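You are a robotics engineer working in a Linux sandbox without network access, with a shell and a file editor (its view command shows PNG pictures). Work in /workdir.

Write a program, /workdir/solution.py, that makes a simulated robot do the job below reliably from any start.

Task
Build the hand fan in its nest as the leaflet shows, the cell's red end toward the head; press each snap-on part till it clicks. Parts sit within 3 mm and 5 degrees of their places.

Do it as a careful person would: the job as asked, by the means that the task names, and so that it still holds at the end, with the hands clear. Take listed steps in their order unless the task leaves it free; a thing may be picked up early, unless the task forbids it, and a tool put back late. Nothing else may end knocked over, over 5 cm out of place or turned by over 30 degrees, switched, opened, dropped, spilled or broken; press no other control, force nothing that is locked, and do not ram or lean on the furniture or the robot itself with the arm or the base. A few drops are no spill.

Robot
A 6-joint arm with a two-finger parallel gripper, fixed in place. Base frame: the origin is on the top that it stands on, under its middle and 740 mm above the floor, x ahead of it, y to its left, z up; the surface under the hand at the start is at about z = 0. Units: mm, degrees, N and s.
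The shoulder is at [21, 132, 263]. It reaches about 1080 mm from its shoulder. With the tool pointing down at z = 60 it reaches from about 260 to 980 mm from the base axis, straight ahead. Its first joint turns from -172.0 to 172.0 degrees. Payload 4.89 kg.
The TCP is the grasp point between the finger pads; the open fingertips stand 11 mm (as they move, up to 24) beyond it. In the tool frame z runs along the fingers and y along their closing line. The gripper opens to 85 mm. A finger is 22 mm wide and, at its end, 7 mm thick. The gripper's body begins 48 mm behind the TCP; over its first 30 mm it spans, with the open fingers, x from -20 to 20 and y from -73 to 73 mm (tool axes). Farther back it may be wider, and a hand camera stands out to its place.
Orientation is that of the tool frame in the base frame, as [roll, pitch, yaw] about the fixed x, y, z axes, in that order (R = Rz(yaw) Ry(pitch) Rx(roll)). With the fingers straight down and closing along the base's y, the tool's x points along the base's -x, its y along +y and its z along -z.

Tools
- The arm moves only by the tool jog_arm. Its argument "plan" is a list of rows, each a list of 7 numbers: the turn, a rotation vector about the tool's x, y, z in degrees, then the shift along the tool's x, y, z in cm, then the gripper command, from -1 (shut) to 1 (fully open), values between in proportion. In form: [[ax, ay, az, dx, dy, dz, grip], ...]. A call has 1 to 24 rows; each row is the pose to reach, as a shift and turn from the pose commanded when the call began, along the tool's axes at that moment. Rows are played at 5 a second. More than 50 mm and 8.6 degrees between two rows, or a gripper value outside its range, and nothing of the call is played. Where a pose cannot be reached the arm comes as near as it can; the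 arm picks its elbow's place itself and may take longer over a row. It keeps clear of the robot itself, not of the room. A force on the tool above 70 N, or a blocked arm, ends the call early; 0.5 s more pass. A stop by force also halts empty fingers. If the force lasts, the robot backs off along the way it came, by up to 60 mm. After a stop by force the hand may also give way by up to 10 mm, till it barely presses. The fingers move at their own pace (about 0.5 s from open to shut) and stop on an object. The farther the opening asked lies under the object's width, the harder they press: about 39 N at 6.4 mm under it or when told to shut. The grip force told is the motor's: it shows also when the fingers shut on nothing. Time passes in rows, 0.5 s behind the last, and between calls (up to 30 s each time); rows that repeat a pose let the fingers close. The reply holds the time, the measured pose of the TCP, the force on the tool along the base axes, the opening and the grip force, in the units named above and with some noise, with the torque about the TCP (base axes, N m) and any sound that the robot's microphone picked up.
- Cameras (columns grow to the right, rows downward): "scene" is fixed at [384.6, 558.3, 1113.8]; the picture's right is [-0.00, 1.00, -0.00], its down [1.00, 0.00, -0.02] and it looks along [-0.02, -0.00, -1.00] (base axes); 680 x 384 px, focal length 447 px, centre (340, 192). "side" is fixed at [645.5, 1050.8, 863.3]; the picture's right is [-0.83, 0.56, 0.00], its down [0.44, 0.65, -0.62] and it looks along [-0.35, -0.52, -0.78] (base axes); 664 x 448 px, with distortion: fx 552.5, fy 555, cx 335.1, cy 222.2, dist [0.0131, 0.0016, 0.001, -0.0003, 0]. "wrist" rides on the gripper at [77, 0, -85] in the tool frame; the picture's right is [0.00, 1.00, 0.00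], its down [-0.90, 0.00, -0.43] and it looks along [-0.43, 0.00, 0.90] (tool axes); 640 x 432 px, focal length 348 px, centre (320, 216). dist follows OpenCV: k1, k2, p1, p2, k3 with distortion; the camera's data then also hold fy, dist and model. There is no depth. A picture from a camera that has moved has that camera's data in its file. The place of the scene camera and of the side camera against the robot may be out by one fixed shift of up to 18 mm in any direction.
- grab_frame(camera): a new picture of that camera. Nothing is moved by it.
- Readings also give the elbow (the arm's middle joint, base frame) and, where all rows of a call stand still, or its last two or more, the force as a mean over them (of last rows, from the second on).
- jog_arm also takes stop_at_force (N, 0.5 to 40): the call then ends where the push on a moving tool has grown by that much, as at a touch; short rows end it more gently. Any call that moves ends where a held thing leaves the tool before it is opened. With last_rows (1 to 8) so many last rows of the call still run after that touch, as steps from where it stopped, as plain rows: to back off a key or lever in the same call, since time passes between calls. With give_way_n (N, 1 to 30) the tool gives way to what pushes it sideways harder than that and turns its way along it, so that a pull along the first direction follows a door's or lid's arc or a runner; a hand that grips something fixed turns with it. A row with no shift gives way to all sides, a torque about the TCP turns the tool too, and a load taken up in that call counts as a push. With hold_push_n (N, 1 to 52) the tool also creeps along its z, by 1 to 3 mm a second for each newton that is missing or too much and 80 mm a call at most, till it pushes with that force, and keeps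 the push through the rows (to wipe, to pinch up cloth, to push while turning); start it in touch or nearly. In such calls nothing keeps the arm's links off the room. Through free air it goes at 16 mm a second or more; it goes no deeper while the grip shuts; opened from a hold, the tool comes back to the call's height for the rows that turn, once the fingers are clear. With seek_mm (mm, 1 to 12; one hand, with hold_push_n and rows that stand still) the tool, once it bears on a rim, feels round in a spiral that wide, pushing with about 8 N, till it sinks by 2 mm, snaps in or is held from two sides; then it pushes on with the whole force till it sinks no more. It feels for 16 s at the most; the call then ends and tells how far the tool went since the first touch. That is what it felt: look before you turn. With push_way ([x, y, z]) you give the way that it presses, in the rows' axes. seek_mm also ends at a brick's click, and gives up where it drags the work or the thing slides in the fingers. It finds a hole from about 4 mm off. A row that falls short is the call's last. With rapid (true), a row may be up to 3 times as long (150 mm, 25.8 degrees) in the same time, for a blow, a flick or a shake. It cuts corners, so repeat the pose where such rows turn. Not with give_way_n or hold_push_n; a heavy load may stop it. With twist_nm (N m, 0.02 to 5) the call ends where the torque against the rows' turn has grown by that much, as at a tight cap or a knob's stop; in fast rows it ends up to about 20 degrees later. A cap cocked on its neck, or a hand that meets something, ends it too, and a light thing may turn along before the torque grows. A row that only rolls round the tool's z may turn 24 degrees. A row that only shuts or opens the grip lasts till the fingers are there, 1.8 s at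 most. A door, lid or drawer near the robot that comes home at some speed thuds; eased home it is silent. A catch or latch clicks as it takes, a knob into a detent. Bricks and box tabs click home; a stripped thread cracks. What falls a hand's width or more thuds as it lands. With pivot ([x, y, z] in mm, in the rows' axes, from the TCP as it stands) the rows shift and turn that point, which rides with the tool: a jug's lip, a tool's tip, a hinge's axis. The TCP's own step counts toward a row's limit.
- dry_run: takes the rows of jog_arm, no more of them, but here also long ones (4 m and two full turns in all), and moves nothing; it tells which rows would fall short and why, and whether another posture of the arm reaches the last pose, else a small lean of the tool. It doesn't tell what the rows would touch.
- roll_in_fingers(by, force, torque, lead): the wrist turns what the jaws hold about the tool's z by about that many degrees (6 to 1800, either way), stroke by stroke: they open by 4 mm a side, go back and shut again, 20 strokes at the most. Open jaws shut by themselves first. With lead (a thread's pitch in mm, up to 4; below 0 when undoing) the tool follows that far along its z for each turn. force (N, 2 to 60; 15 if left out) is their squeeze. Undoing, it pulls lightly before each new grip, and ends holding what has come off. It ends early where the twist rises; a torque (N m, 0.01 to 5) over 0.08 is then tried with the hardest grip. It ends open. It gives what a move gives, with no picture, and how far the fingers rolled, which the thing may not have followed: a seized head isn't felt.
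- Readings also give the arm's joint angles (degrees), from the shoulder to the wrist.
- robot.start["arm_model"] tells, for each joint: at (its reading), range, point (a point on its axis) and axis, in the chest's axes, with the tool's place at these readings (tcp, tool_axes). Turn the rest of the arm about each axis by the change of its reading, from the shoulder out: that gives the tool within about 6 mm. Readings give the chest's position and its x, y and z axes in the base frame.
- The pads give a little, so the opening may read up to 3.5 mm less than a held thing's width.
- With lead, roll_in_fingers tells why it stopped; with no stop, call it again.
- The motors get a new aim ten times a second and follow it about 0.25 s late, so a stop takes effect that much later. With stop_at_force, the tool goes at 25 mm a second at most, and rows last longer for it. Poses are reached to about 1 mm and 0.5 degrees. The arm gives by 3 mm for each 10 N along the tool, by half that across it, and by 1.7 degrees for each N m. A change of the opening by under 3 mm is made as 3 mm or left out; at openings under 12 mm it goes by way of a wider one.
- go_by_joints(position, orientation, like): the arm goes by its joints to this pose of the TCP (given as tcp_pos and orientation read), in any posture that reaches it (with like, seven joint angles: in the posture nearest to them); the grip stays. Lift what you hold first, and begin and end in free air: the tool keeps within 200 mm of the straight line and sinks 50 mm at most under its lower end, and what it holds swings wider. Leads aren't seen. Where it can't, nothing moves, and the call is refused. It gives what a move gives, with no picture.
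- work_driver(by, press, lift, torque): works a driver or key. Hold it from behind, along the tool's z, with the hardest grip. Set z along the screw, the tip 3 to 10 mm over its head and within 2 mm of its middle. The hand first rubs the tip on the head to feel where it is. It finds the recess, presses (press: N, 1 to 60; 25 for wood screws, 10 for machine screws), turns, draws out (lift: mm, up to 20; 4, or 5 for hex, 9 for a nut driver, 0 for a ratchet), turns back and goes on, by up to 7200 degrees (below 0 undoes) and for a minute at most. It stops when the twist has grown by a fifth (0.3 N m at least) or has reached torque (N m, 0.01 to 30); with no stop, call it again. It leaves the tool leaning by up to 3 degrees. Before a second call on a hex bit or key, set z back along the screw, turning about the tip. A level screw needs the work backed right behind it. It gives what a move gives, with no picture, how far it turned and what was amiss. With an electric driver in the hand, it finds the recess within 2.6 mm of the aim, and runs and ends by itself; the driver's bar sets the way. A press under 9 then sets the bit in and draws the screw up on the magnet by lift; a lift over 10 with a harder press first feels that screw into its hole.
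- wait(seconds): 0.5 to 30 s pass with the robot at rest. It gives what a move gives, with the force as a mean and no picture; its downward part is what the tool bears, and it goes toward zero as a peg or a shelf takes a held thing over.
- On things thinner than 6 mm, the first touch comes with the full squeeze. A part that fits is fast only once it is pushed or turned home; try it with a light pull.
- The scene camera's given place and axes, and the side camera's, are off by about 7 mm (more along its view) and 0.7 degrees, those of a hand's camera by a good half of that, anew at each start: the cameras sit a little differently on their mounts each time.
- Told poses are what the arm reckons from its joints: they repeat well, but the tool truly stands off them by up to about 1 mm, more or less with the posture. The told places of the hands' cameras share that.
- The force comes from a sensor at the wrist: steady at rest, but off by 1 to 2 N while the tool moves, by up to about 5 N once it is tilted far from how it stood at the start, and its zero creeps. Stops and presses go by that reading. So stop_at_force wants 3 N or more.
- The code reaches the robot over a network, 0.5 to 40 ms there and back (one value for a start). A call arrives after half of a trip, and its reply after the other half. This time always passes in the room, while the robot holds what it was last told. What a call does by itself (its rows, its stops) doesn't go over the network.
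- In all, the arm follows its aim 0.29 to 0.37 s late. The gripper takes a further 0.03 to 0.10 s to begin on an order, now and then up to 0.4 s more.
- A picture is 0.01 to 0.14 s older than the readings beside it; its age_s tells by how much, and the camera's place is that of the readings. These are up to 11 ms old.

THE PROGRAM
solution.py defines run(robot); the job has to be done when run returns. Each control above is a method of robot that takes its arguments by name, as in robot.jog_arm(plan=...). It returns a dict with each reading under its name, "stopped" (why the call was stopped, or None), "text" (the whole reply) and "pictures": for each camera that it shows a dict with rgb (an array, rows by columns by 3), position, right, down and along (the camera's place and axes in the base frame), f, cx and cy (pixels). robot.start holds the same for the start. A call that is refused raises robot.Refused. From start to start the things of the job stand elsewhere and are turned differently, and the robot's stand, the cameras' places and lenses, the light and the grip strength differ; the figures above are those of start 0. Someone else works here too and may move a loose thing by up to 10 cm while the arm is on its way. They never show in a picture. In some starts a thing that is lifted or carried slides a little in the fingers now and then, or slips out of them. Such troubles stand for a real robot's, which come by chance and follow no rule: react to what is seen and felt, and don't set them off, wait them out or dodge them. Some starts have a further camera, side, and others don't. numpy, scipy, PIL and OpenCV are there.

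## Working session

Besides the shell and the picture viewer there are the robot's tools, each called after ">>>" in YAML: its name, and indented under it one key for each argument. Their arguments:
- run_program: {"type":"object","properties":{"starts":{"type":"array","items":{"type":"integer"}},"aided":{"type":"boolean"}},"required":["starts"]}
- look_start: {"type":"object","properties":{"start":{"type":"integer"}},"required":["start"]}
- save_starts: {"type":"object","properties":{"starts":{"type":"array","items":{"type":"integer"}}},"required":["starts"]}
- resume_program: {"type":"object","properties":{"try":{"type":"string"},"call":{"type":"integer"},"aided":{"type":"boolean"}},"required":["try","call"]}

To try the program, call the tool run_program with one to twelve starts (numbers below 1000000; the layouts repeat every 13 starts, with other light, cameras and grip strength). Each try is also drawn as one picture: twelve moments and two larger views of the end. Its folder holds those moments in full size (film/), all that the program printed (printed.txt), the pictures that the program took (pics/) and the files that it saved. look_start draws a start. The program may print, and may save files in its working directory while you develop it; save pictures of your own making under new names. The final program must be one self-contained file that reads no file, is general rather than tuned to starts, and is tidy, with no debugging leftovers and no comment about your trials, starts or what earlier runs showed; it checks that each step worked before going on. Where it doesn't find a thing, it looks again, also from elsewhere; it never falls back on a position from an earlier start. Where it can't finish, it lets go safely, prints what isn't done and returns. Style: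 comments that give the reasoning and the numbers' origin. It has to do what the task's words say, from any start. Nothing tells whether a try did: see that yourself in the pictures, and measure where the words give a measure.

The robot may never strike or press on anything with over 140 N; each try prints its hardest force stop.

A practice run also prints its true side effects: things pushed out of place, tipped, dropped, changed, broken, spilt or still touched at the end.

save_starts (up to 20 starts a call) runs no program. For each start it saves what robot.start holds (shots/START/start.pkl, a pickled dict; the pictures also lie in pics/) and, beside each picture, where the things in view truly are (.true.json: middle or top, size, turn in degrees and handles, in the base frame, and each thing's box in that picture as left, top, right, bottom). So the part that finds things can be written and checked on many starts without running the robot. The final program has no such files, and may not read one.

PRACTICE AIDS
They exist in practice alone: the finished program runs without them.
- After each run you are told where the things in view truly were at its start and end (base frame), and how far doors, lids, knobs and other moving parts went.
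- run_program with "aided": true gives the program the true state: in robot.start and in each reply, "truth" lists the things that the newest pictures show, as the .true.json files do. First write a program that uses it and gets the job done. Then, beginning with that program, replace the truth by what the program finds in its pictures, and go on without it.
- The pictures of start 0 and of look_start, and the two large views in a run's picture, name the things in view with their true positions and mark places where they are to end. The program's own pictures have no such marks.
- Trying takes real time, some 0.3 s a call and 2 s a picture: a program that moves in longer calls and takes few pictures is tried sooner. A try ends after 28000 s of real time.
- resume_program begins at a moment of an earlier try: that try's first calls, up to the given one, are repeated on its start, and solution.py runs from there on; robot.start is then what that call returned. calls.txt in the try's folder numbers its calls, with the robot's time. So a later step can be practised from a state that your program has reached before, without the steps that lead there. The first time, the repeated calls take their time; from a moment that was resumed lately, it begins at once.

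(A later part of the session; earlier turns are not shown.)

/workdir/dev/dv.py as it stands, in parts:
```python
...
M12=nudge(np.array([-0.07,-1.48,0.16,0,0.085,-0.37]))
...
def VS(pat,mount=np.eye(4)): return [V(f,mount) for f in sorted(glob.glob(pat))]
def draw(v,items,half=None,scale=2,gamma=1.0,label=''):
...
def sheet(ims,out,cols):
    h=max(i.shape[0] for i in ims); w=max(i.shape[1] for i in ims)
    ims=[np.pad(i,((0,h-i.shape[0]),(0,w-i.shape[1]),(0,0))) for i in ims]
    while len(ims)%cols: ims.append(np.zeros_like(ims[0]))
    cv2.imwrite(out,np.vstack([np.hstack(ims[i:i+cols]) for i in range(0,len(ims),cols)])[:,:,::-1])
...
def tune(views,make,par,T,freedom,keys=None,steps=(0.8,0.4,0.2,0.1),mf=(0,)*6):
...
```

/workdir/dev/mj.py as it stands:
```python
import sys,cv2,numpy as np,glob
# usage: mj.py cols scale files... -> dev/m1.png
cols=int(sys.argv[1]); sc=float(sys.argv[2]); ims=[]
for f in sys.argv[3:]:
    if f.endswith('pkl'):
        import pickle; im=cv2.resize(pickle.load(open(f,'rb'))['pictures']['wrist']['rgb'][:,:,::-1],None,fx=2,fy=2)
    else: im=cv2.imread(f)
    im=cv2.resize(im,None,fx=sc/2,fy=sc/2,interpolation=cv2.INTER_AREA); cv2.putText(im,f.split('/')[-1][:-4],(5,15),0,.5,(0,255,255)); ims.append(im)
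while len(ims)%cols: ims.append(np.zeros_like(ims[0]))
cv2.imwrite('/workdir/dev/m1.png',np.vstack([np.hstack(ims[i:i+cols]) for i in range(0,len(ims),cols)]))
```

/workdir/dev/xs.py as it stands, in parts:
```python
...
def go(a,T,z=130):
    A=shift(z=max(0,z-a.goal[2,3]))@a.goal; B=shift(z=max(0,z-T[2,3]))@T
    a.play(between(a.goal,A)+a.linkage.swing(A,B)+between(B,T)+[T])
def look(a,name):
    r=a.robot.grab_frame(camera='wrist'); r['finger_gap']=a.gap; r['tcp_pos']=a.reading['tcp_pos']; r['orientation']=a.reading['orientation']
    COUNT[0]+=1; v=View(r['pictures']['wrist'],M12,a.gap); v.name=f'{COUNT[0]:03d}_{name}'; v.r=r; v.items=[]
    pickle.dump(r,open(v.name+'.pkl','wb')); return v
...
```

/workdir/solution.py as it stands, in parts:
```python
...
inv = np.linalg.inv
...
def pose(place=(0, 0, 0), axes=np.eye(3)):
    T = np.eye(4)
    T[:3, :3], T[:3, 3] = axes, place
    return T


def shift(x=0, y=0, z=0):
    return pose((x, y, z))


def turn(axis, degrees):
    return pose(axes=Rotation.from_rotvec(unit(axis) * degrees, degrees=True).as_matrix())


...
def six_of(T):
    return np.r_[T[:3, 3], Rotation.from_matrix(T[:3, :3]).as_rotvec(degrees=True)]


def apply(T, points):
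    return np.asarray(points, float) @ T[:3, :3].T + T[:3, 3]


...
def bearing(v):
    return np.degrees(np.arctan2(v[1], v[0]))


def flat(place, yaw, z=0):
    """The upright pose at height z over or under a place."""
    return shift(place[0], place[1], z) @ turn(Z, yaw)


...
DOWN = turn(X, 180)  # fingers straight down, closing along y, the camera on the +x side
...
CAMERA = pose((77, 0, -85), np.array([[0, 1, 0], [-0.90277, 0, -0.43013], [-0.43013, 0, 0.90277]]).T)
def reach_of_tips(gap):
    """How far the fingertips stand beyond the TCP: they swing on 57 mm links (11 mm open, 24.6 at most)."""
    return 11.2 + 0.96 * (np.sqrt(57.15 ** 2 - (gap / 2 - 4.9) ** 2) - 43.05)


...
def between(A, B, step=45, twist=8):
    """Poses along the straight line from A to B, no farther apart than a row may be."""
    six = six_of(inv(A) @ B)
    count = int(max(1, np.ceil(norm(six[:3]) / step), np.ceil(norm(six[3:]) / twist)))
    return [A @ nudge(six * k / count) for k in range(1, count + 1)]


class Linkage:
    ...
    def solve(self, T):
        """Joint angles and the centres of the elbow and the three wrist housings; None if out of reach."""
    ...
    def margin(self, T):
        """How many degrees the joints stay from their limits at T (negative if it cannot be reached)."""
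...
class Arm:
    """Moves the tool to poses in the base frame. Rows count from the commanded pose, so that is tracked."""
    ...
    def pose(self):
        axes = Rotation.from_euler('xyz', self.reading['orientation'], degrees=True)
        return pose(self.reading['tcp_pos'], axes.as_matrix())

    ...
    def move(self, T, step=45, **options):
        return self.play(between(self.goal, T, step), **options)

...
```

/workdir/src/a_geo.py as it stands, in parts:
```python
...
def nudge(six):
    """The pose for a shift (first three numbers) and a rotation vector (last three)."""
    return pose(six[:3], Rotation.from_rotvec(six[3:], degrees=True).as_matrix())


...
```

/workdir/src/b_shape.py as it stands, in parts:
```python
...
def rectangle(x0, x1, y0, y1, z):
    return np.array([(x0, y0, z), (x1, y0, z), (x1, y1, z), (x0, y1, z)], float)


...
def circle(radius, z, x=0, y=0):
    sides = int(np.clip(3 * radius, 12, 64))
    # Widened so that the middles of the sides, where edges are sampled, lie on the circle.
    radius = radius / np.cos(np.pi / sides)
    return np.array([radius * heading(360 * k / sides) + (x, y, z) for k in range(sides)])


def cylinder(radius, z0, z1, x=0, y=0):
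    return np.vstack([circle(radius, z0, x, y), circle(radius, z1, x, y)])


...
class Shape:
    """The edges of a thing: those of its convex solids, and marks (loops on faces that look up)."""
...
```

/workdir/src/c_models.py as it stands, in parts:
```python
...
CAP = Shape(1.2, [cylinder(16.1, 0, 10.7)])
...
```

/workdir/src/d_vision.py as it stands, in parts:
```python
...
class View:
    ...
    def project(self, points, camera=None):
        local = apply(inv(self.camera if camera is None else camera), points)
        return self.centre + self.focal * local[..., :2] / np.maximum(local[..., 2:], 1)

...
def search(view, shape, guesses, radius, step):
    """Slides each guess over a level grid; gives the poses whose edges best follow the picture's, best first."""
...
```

View /workdir/dev/m1.png

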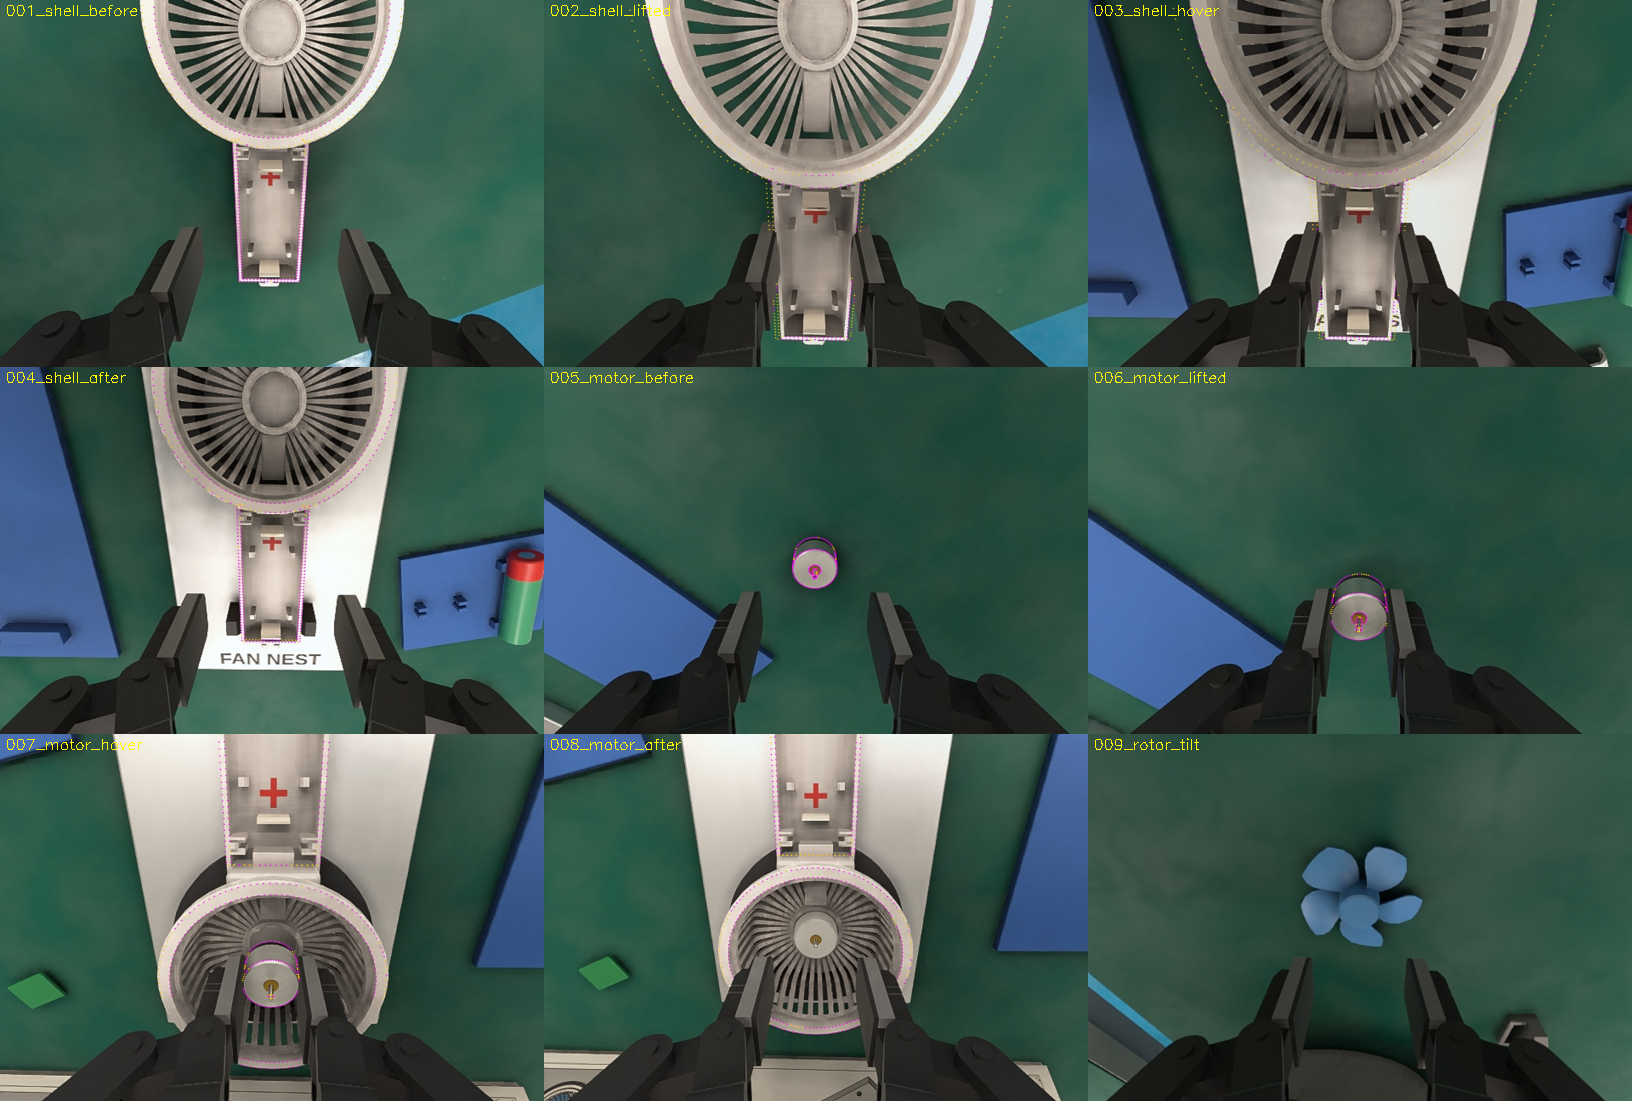

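```bash
cd /workdir; tail -8 runs/010_start12/calls.txt; cat > dev/e7.py <<'E'
def run(robot):
    a=Arm(robot); L=a.linkage; a.opening=85
    def dry(T):
        P=between(a.goal,T,200,30)
        plan=[[*s[3:],*s[:3]/10,1] for s in (six_of(inv(a.goal)@Q) for Q in P)]
        r=robot.dry_run(plan=np.array(plan).tolist()); return r
    a.move(shift(z=60)@a.goal)
    go(a,flat((400,60),20,130)@DOWN)
    for c in ((254,110),(198,54),(207,-65)):
      for flip in (0,):
        r=bearing(np.array(c)-[60,0])
        for lean in range(10,55,8):
            G=flat(c,r,0)@shift(z=9)@turn(Y,lean)@shift(-5,0,reach_of_tips(22)+1)@DOWN@turn(Z,flip)
            q=L.solve(G); rr=dry(G)
            print(c,lean,q and q[0].round(),rr['text'].replace('\n',' | ')[:330])
    print({k:v for k,v in rr.items() if k!='text'})
    def free(T):
        P=apply(inv(N12),np.vstack([apply(T,[[0,0,24],[0,73,-48],[0,-73,-48],[110,0,-85]]),L.solve(T)[1]]))
        return not np.any((P[:,0]-0.7*P[:,2]>70)&(np.abs(P[:,1]+45)<260)&(P[:,2]<330))
    C=[]
    for y in range(0,360,90):
        for tag,lean,d,x in (('a',0,160,-10),('b',25,160,-20),('c',0,140,-110),('d',25,140,-110)):
            R=turn(Z,y+45)@turn(Y,lean)@DOWN
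            T=pose(apply(N12,[x,0,45])-apply(R@CAMERA,[0,-0.1*d,d]))@R
            if L.margin(T)>4 and free(T): C.append((L.solve(T)[0][5],f'sh_{y}_{tag}',T))
    for _,n,T in sorted(C,key=lambda c:c[0]):
        go(a,T,120); look(a,n)
E
cat src/[a-e]_*.py dev/xs.py dev/e7.py > solution.py; grep -n "" runs/010_start12/calls.txt | sed -n '44,55p'
```

```text
48 52.5 s jog_arm
49 52.5 s grab_frame
50 52.5 s grab_frame
51 52.6 s grab_frame
52 57.6 s jog_arm
53 59.7 s jog_arm
54 59.7 s grab_frame
55 60.8 s jog_arm
44:44 48.0 s jog_arm
45:45 48.9 s jog_arm
46:46 49.7 s jog_arm
47:47 51.2 s jog_arm
48:48 52.5 s jog_arm
49:49 52.5 s grab_frame
50:50 52.5 s grab_frame
51:51 52.6 s grab_frame
52:52 57.6 s jog_arm
53:53 59.7 s jog_arm
54:54 59.7 s grab_frame
55:55 60.8 s jog_arm
```

>>> resume_program:
  try: "runs/010_start12"
  call: 48
  aided: true

```text
start 12: the program ran to its end; ended at 102 s after 50 calls; force stops 0; side effects: none; picture: runs/011_start12/film.png
truly, at the start (base frame, mm): rear shell middle [378.0, -368.0, 18.0], turned -74.0 degrees; circuit board middle [753.0, -229.0, 3.0], turned 160.0 degrees; fan motor middle [405.0, 45.0, 12.0], turned 123.0 degrees; small rotor middle [254.0, 110.0, 8.0], turned 128.0 degrees; battery cell middle [657.0, -352.0, 15.0], turned -32.0 degrees; handle cover middle [573.0, -470.0, 10.0], turned -18.0 degrees; speed knob middle [878.0, -423.0, 5.0], turned -33.0 degrees; tail loop middle [207.0, -65.0, 12.0], turned -151.0 degrees; front guard middle [787.0, -516.0, 6.0], turned -164.0 degrees; hub cap middle [497.0, -528.0, 5.0], turned -147.0 degrees; hand fan leaflet middle [796.0, -23.0, 133.0], turned -47.0 degrees; shell rest middle [446.0, -91.0, 8.0], turned -45.0 degrees
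truly, at the end (base frame, mm): rear shell middle [589.0, -189.0, 33.0], turned -45.0 degrees; circuit board middle [753.0, -229.0, 3.0], turned 160.0 degrees; fan motor middle [622.0, -155.0, 29.0], turned 168.0 degrees; small rotor middle [254.0, 110.0, 8.0], turned 128.0 degrees; battery cell middle [657.0, -352.0, 15.0], turned -32.0 degrees; handle cover middle [573.0, -470.0, 10.0], turned -18.0 degrees; speed knob middle [878.0, -423.0, 5.0], turned -33.0 degrees; tail loop middle [207.0, -65.0, 12.0], turned -151.0 degrees; front guard middle [787.0, -516.0, 6.0], turned -164.0 degrees; hub cap middle [497.0, -528.0, 5.0], turned -147.0 degrees; cell holder middle [638.0, -340.0, 7.0], turned -32.0 degrees; shell rest middle [446.0, -91.0, 8.0], turned -45.0 degrees; hand fan leaflet middle [796.0, -23.0, 133.0], turned -47.0 degrees
y; short by 9.0 mm and 2.0 degrees; another posture of the arm reaches the last pose)
(207, -65) 18 [-58.  10. 166. 161. 100. 147.] would fall short: row 2 (row 2: the arm would meet the robot's body; short by 98.0 mm and 19.0 degrees; another posture of the arm reaches the last pose)
(207, -65) 26 [-53.  12. 160. 149. 102. 153.] would fall short: row 2 (row 2: the arm would meet the robot's body; short by 15.0 mm and 3.0 degrees; no clear posture reaches the last pose from here; it does with the tool turned by [12.0, -5.0, -7.0] degrees about the base axes)
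(207, -65) 34 [-50.  16. 153. 138. 104. 158.] every row is in reach
(207, -65) 42 [-47.  21. 147. 129. 105. 162.] every row is in reach
(207, -65) 50 [-46.  27. 142. 120. 106. 166.] every row is in reach
{'stopped': None, 'every row is in reach': '', 'truth': [{'name': 'rear shell', 'centre': [589.0, -189.0, 33.0], 'size': [89.0, 184.0, 42.0], 'yaw': -45.0, 'tilt': 0, 'foot_top_z': [12.0, 55.0]}, {'name': 'circuit board', 'centre': [753.0, -229.0, 3.0], 'size': [26.0, 6.0, 20.0], 'yaw': 160.0, 'tilt': 95, 'foot_top_z': [-1.0, 7.0]}, {'name': 'fan motor', 'centre': [622.0, -155.0, 29.0], 'size': [24.0, 24.0, 24.0], 'yaw': 168.0, 'tilt': 0, 'foot_top_z': [17.0, 41.0]}, {'name': 'small rotor', 'centre': [254.0, 110.0, 8.0], 'size': [68.0, 66.0, 16.0], 'yaw': 128.0, 'tilt': 0, 'foot_top_z': [0.0, 16.0]}, {'name': 'battery cell', 'centre': [657.0, -352.0, 15.0], 'size': [18.0, 65.0, 18.0], 'yaw': -32.0, 'tilt': 9, 'foot_top_z': [5.0, 26.0]}, {'name': 'handle cover', 'centre': [573.0, -470.0, 10.0], 'size': [36.0, 88.0, 20.0], 'yaw': -18.0, 'tilt': 0, 'foot_top_z': [0.0, 20.0]}, {'name': 'speed knob', 'centre': [878.0, -423.0, 5.0], 'size': [16.0, 16.0, 10.0], 'yaw': -33.0, 'tilt': 0, 'foot_top_z': [0.0, 10.0]}, {'name': 'tail loop', 'centre': [207.0, -65.0, 12.0], 'size': [34.0, 23.0, 24.0], 'yaw': -151.0, 'tilt': 0, 'foot_top_z': [0.0, 25.0]}, {'name': 'front guard', 'centre': [787.0, -516.0, 6.0], 'size': [80.0, 80.0, 13.0], 'yaw': -164.0, 'tilt': 0, 'foot_top_z': [0.0, 13.0]}, {'name': 'hub cap', 'centre': [497.0, -528.0, 5.0], 'size': [32.0, 32.0, 11.0], 'yaw': -147.0, 'tilt': 0, 'foot_top_z': [0.0, 11.0]}, {'name': 'shell rest', 'centre': [446.0, -91.0, 8.0], 'size': [104.0, 202.0, 16.0], 'yaw': -45.0, 'tilt': 0, 'foot_top_z': [0.0, 17.0]}, {'name': 'hand fan leaflet', 'centre':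 [796.0, -23.0, 133.0], 'size': [420.0, 193.0, 265.0], 'yaw': -47.0, 'tilt': 0, 'foot_top_z': [0.0, 265.0]}], 'pictures': {}}
```

```bash
cd /workdir; cut -c1-400 runs/011_start12/printed.txt | head -40; ls runs/011_start12
```

```text
(254, 110) 10 [ -1.  12. 162. 166.  95. 150.] would fall short: row 1 (row 1: the arm would meet the robot's body; short by 34.0 mm and 3.0 degrees; no clear posture reaches the last pose from here; it does with the tool turned by [14.0, -4.0, -2.0] degrees about the base axes)
(254, 110) 18 [  3.  13. 156. 152.  98. 155.] every row is in reach
(254, 110) 26 [  6.  16. 149. 141. 100. 159.] every row is in reach
(254, 110) 34 [  8.  20. 143. 131. 102. 162.] every row is in reach
(254, 110) 42 [ 10.  25. 137. 122. 103. 165.] every row is in reach
(254, 110) 50 [ 11.  30. 132. 113. 104. 168.] every row is in reach
(198, 54) 10 [-24.  21. 176. 190.  97. 136.] would fall short: row 1, 2 (row 1: the arm would meet the robot's body; short by 6.0 mm and 0.0 degrees; no clear posture reaches the last pose from here; it does with the tool turned by [14.0, 5.0, -3.0] degrees about the base axes)
(198, 54) 18 [-15.  10. 168. 163. 101. 145.] would fall short: row 2 (row 2: the arm would meet the robot's body; short by 89.0 mm and 7.0 degrees; another posture of the arm reaches the last pose)
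(198, 54) 26 [ -9.  12. 162. 150. 103. 152.] would fall short: row 2 (row 2: the arm would meet the robot's body; short by 38.0 mm and 5.0 degrees; no clear posture reaches the last pose from here; it does with the tool turned by [13.0, -6.0, -5.0] degrees about the base axes)
(198, 54) 34 [ -6.  16. 155. 140. 105. 157.] every row is in reach
(198, 54) 42 [ -3.  21. 149. 131. 106. 161.] every row is in reach
(198, 54) 50 [ -1.  26. 144. 122. 107. 165.] every row is in reach
(207, -65) 10 [-65.  14. 173. 180.  97. 139.] would fall short: row 1, 2 (row 1: the arm would meet the robot's body; short by 9.0 mm and 2.0 degrees; another posture of the arm reaches the last pose)
(207, -65) 18 [-58.  10. 166. 161. 100. 147.] would fall short: row 2 (row 2: the arm would meet the robot's body; short by 98.0 mm and 19.0 degrees; another posture of the arm reaches the last pose)
(207, -65) 26 [-53.  12. 160. 149. 102. 153.] would fall short: row 2 (row 2: the arm would meet the robot's body; short by 15.0 mm and 3.0 degrees; no clear posture reaches the last pose from here; it does with the tool turned by [12.0, -5.0, -7.0] degrees about the base axes)
(207, -65) 34 [-50.  16. 153. 138. 104. 158.] every row is in reach
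(207, -65) 42 [-47.  21. 147. 129. 105. 162.] every row is in reach
(207, -65) 50 [-46.  27. 142. 120. 106. 166.] every row is in reach
{'stopped': None, 'every row is in reach': '', 'truth': [{'name': 'rear shell', 'centre': [589.0, -189.0, 33.0], 'size': [89.0, 184.0, 42.0], 'yaw': -45.0, 'tilt': 0, 'foot_top_z': [12.0, 55.0]}, {'name': 'circuit board', 'centre': [753.0, -229.0, 3.0], 'size': [26.0, 6.0, 20.0], 'yaw': 160.0, 'tilt': 95, 'foot_top_z': [-1.0, 7.0]}, {'name': 'fan motor', 'centre': [622.0, -155.0, 29.0], 'size': [2
001_sh_270_b.pkl
002_sh_270_a.pkl
003_sh_180_d.pkl
004_sh_180_b.pkl
005_sh_180_c.pkl
006_sh_180_a.pkl
007_sh_90_c.pkl
008_sh_90_d.pkl
009_sh_90_a.pkl
010_sh_90_b.pkl
011_sh_0_c.pkl
012_sh_0_a.pkl
013_sh_0_d.pkl
014_sh_0_b.pkl
calls.txt
film
film.png
pics
printed.txt
solution.py
```

```bash
cd /workdir
cd dev; cat > t7.py <<'E'
from dv import *
m=nudge(np.array([.15,-1.4,.22,0,.04,-.41])); N12=flat((622.5,-154.1),44.87)
vs=VS('/workdir/runs/011_start12/*sh_*.pkl',m)
def shell(ro=45.2,zr=43,ri=41.1,zi=43,xt=-135.4,w=18.1,wi=16.4,zh=26,xi=-133.7,rs=45.4,zs=38):
    return Shape(2,[np.vstack([circle(ro,zr),circle(rs,zs)])],marks=[circle(ri,zi),rectangle(xt,-47,-w,w,zh),rectangle(xi,-47,-wi,wi,zh)],screens=[cylinder(41,14,zs)])
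par=dict(ro=45.2,zr=43,ri=41.1,zi=43,xt=-135.4,w=18.1,wi=16.4,zh=26,xi=-133.7,rs=45.4,zs=38)
T=N12@shift(z=12.2)
par,T=tune(vs,shell,par,T,(2,2,0,0,0,1)); print(six_of(inv(N12)@T))
def motor(r=12.05,h=16.1,rb=3.2,zb=16.8,zs=24): return Shape(1,marks=[circle(r,h),circle(rb,zb)],solids=[cylinder(1,zb,zs)])
p2,M=tune([v for v in vs if v.name[-1]=='a'],motor,dict(r=12.05,h=16.1,rb=3.2,zb=16.8,zs=24),T@shift(z=5),(2,2,0,0,0,0),steps=(.4,.2,.1)); print(six_of(inv(T)@M))
sheet([draw(v,[(shell(**par),T),(motor(**p2),M)],None,1.25,1.5) for v in [vs[i] for i in (0,1,2,4,7,9)]],'m1.png',2)
v2=VS('/workdir/runs/005_start12/motor_*.pkl',m)
def motor(r=12.05,h=16.1,rb=3.2,zb=16.8,zs=24,r0=12): return Shape(1,[np.vstack([circle(r0,0),circle(r,h)]),cylinder(1,zb,zs)],[circle(rb,zb)])
p2,M=tune(v2,motor,dict(r=12.05,h=16.1,rb=3.2,zb=16.8,zs=24,r0=12),flat((405,45.7),0),(2,2,1,0,0,0),steps=(.4,.2,.1))
v2=VS('/workdir/runs/005_start12/cap_*.pkl',m)
def cap(r=16.1,h=10.7,r0=16): return Shape(1.2,[np.vstack([circle(r0,0),circle(r,h)])])
p2,M=tune(v2,cap,dict(r=16.1,h=10.7,r0=16),search(v2[0],CAP,[flat((497,-528),0)],5,.5)[0],(2,2,1,0,0,0),steps=(.4,.2,.1))
E
time python3 t7.py
```

```text
{'ro': 46.1, 'zr': 42.6, 'ri': 40.9, 'zi': 43.4, 'xt': -135.3, 'w': 18.1, 'wi': 16.3, 'zh': 26.1, 'xi': -133.2, 'rs': 46.0, 'zs': 37.4} pose [ 622.33 -154.29   12.2     0.      0.     45.04] support 0.84 cost 0.776
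[-0.26 -0.02 12.2   0.    0.    0.17]
{'r': 11.75, 'h': 15.7, 'rb': 3.1, 'zb': 16.7, 'zs': 23.2} pose [ 622.33 -154.15   17.2     0.      0.     45.04] support 0.79 cost 0.999
[ 0.1  0.1  5.   0.   0.  -0. ]
{'r': 12.05, 'h': 15.8, 'rb': 3.2, 'zb': 16.7, 'zs': 24.4, 'r0': 11.5} pose [404.45  45.68   0.45   0.     0.     0.  ] support 0.77 cost 1.028
{'r': 16.1, 'h': 10.3, 'r0': 15.9} pose [ 496.68 -527.04    0.59    0.      0.      0.  ] support 0.89 cost 0.755
real	0m21.400s
user	0m20.771s
sys	0m0.529s
```

View /workdir/dev/m1.png

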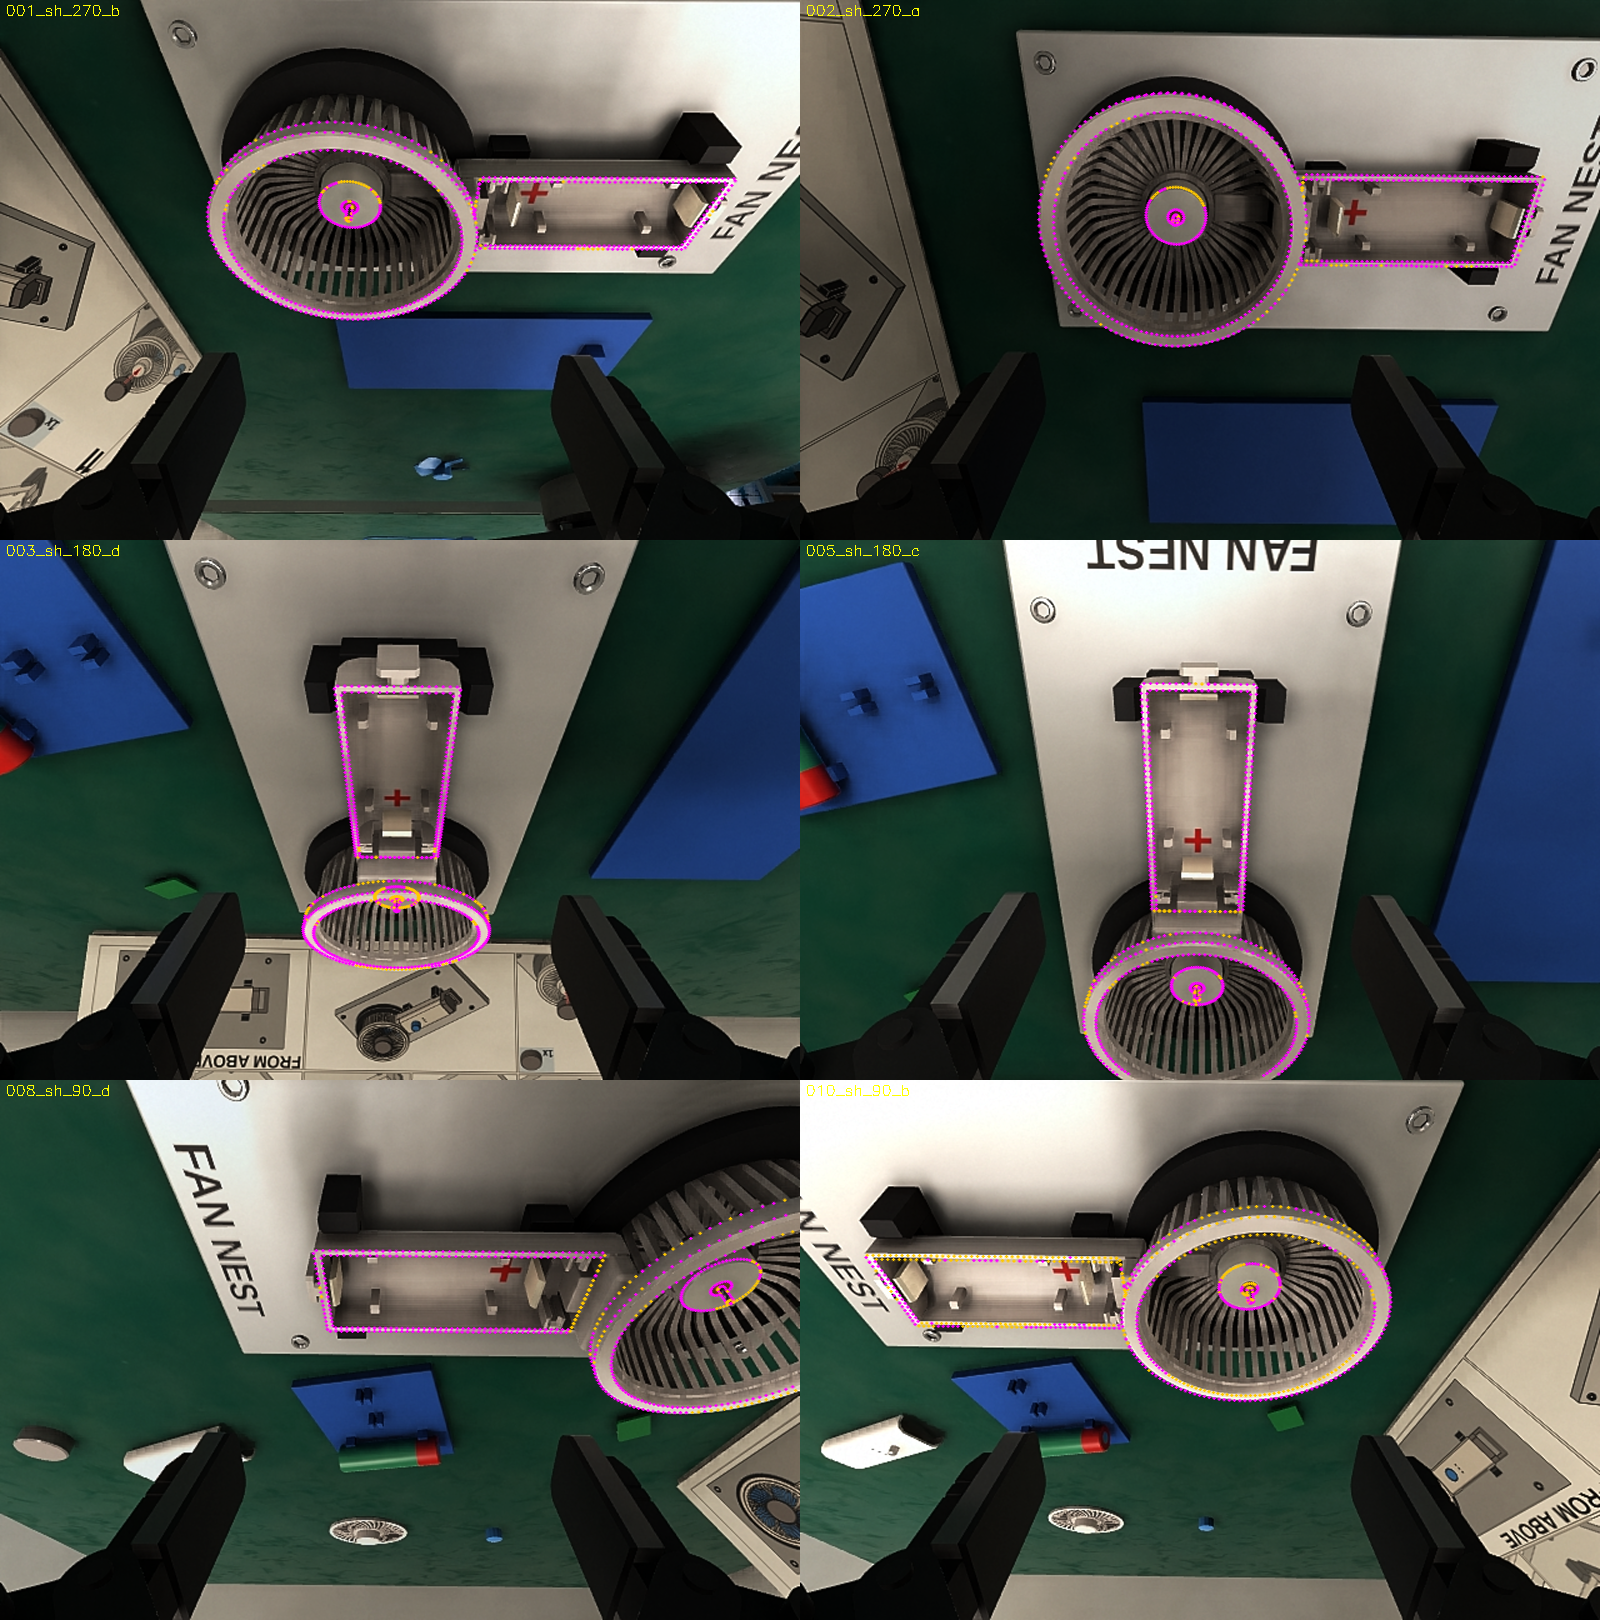

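```bash
cd /workdir/dev; cat > t8.py <<'E'
from dv import *
m=nudge(np.array([.15,-1.4,.22,0,.04,-.41])); N12=flat((622.5,-154.1),44.87)
vs=VS('/workdir/runs/011_start12/*sh_*.pkl',m)
T=flat((622.33,-154.29),45.04,12.2)
ims=[]
for i in (0,1,3,5,8,9):
    v=vs[i]; u=v.project(apply(T,[0,0,40])); 
    im=cv2.getRectSubPix(v.rgb,(270,270),(float(round(u[0]))-.5,float(round(u[1]))-.5)); im=cv2.resize(im.astype(np.uint8),None,fx=2,fy=2,interpolation=cv2.INTER_CUBIC); ims.append(im)
sheet(ims,'m1.png',3)
E
python3 t8.py
```

```text
(no output)
```

View /workdir/dev/m1.png

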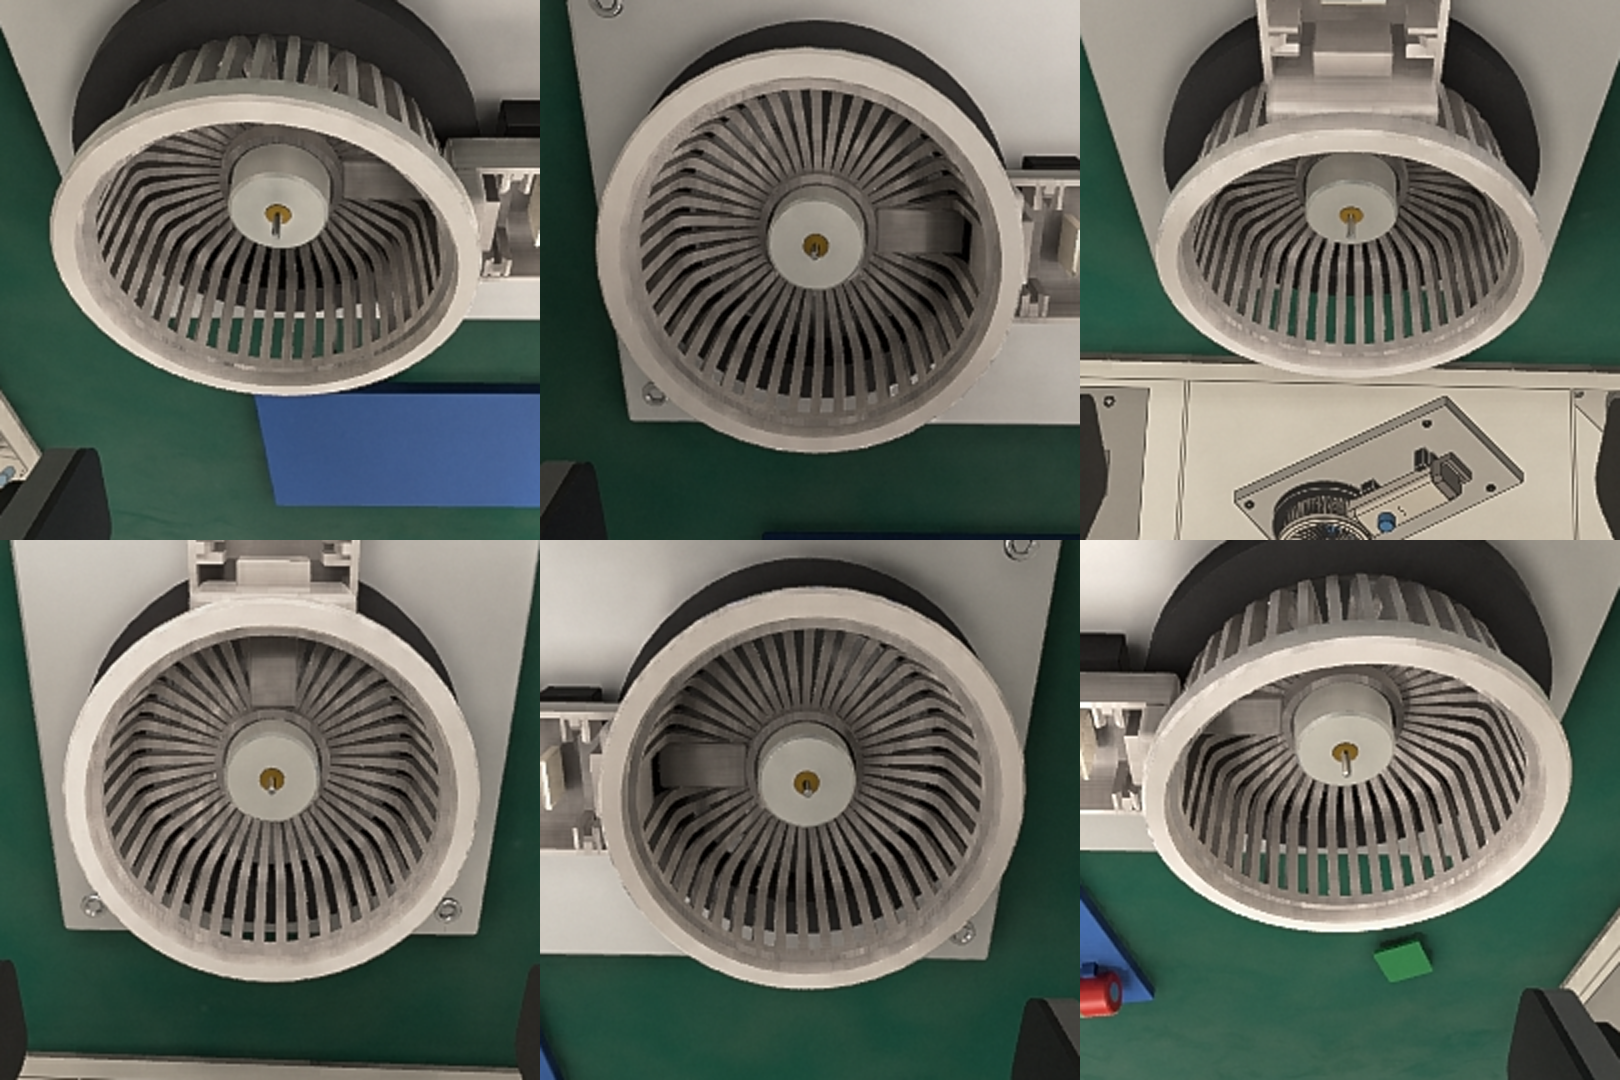

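```bash
cd /workdir && ls && wc -l src/*.py dev/*.py
```

```text
dev
pics
runs
shots
solution.py
src
start0
   71 src/a_geo.py
   75 src/b_shape.py
   45 src/c_models.py
  139 src/d_vision.py
  140 src/e_arm.py
   57 dev/dv.py
   15 dev/e1.py
   26 dev/e2.py
   24 dev/e3.py
   33 dev/e4.py
   16 dev/e5.py
   20 dev/e6.py
   27 dev/e7.py
  144 dev/fit0.py
   55 dev/lib0.py
  117 dev/lib1.py
   10 dev/mj.py
   32 dev/models0.py
   13 dev/t1.py
   29 dev/t2.py
   32 dev/t3.py
   32 dev/t4.py
   10 dev/t5.py
   36 dev/t6.py
   17 dev/t7.py
    9 dev/t8.py
   29 dev/view.py
   18 dev/x0.py
   31 dev/x1.py
   11 dev/x2.py
   94 dev/xs.py
 1407 total
```

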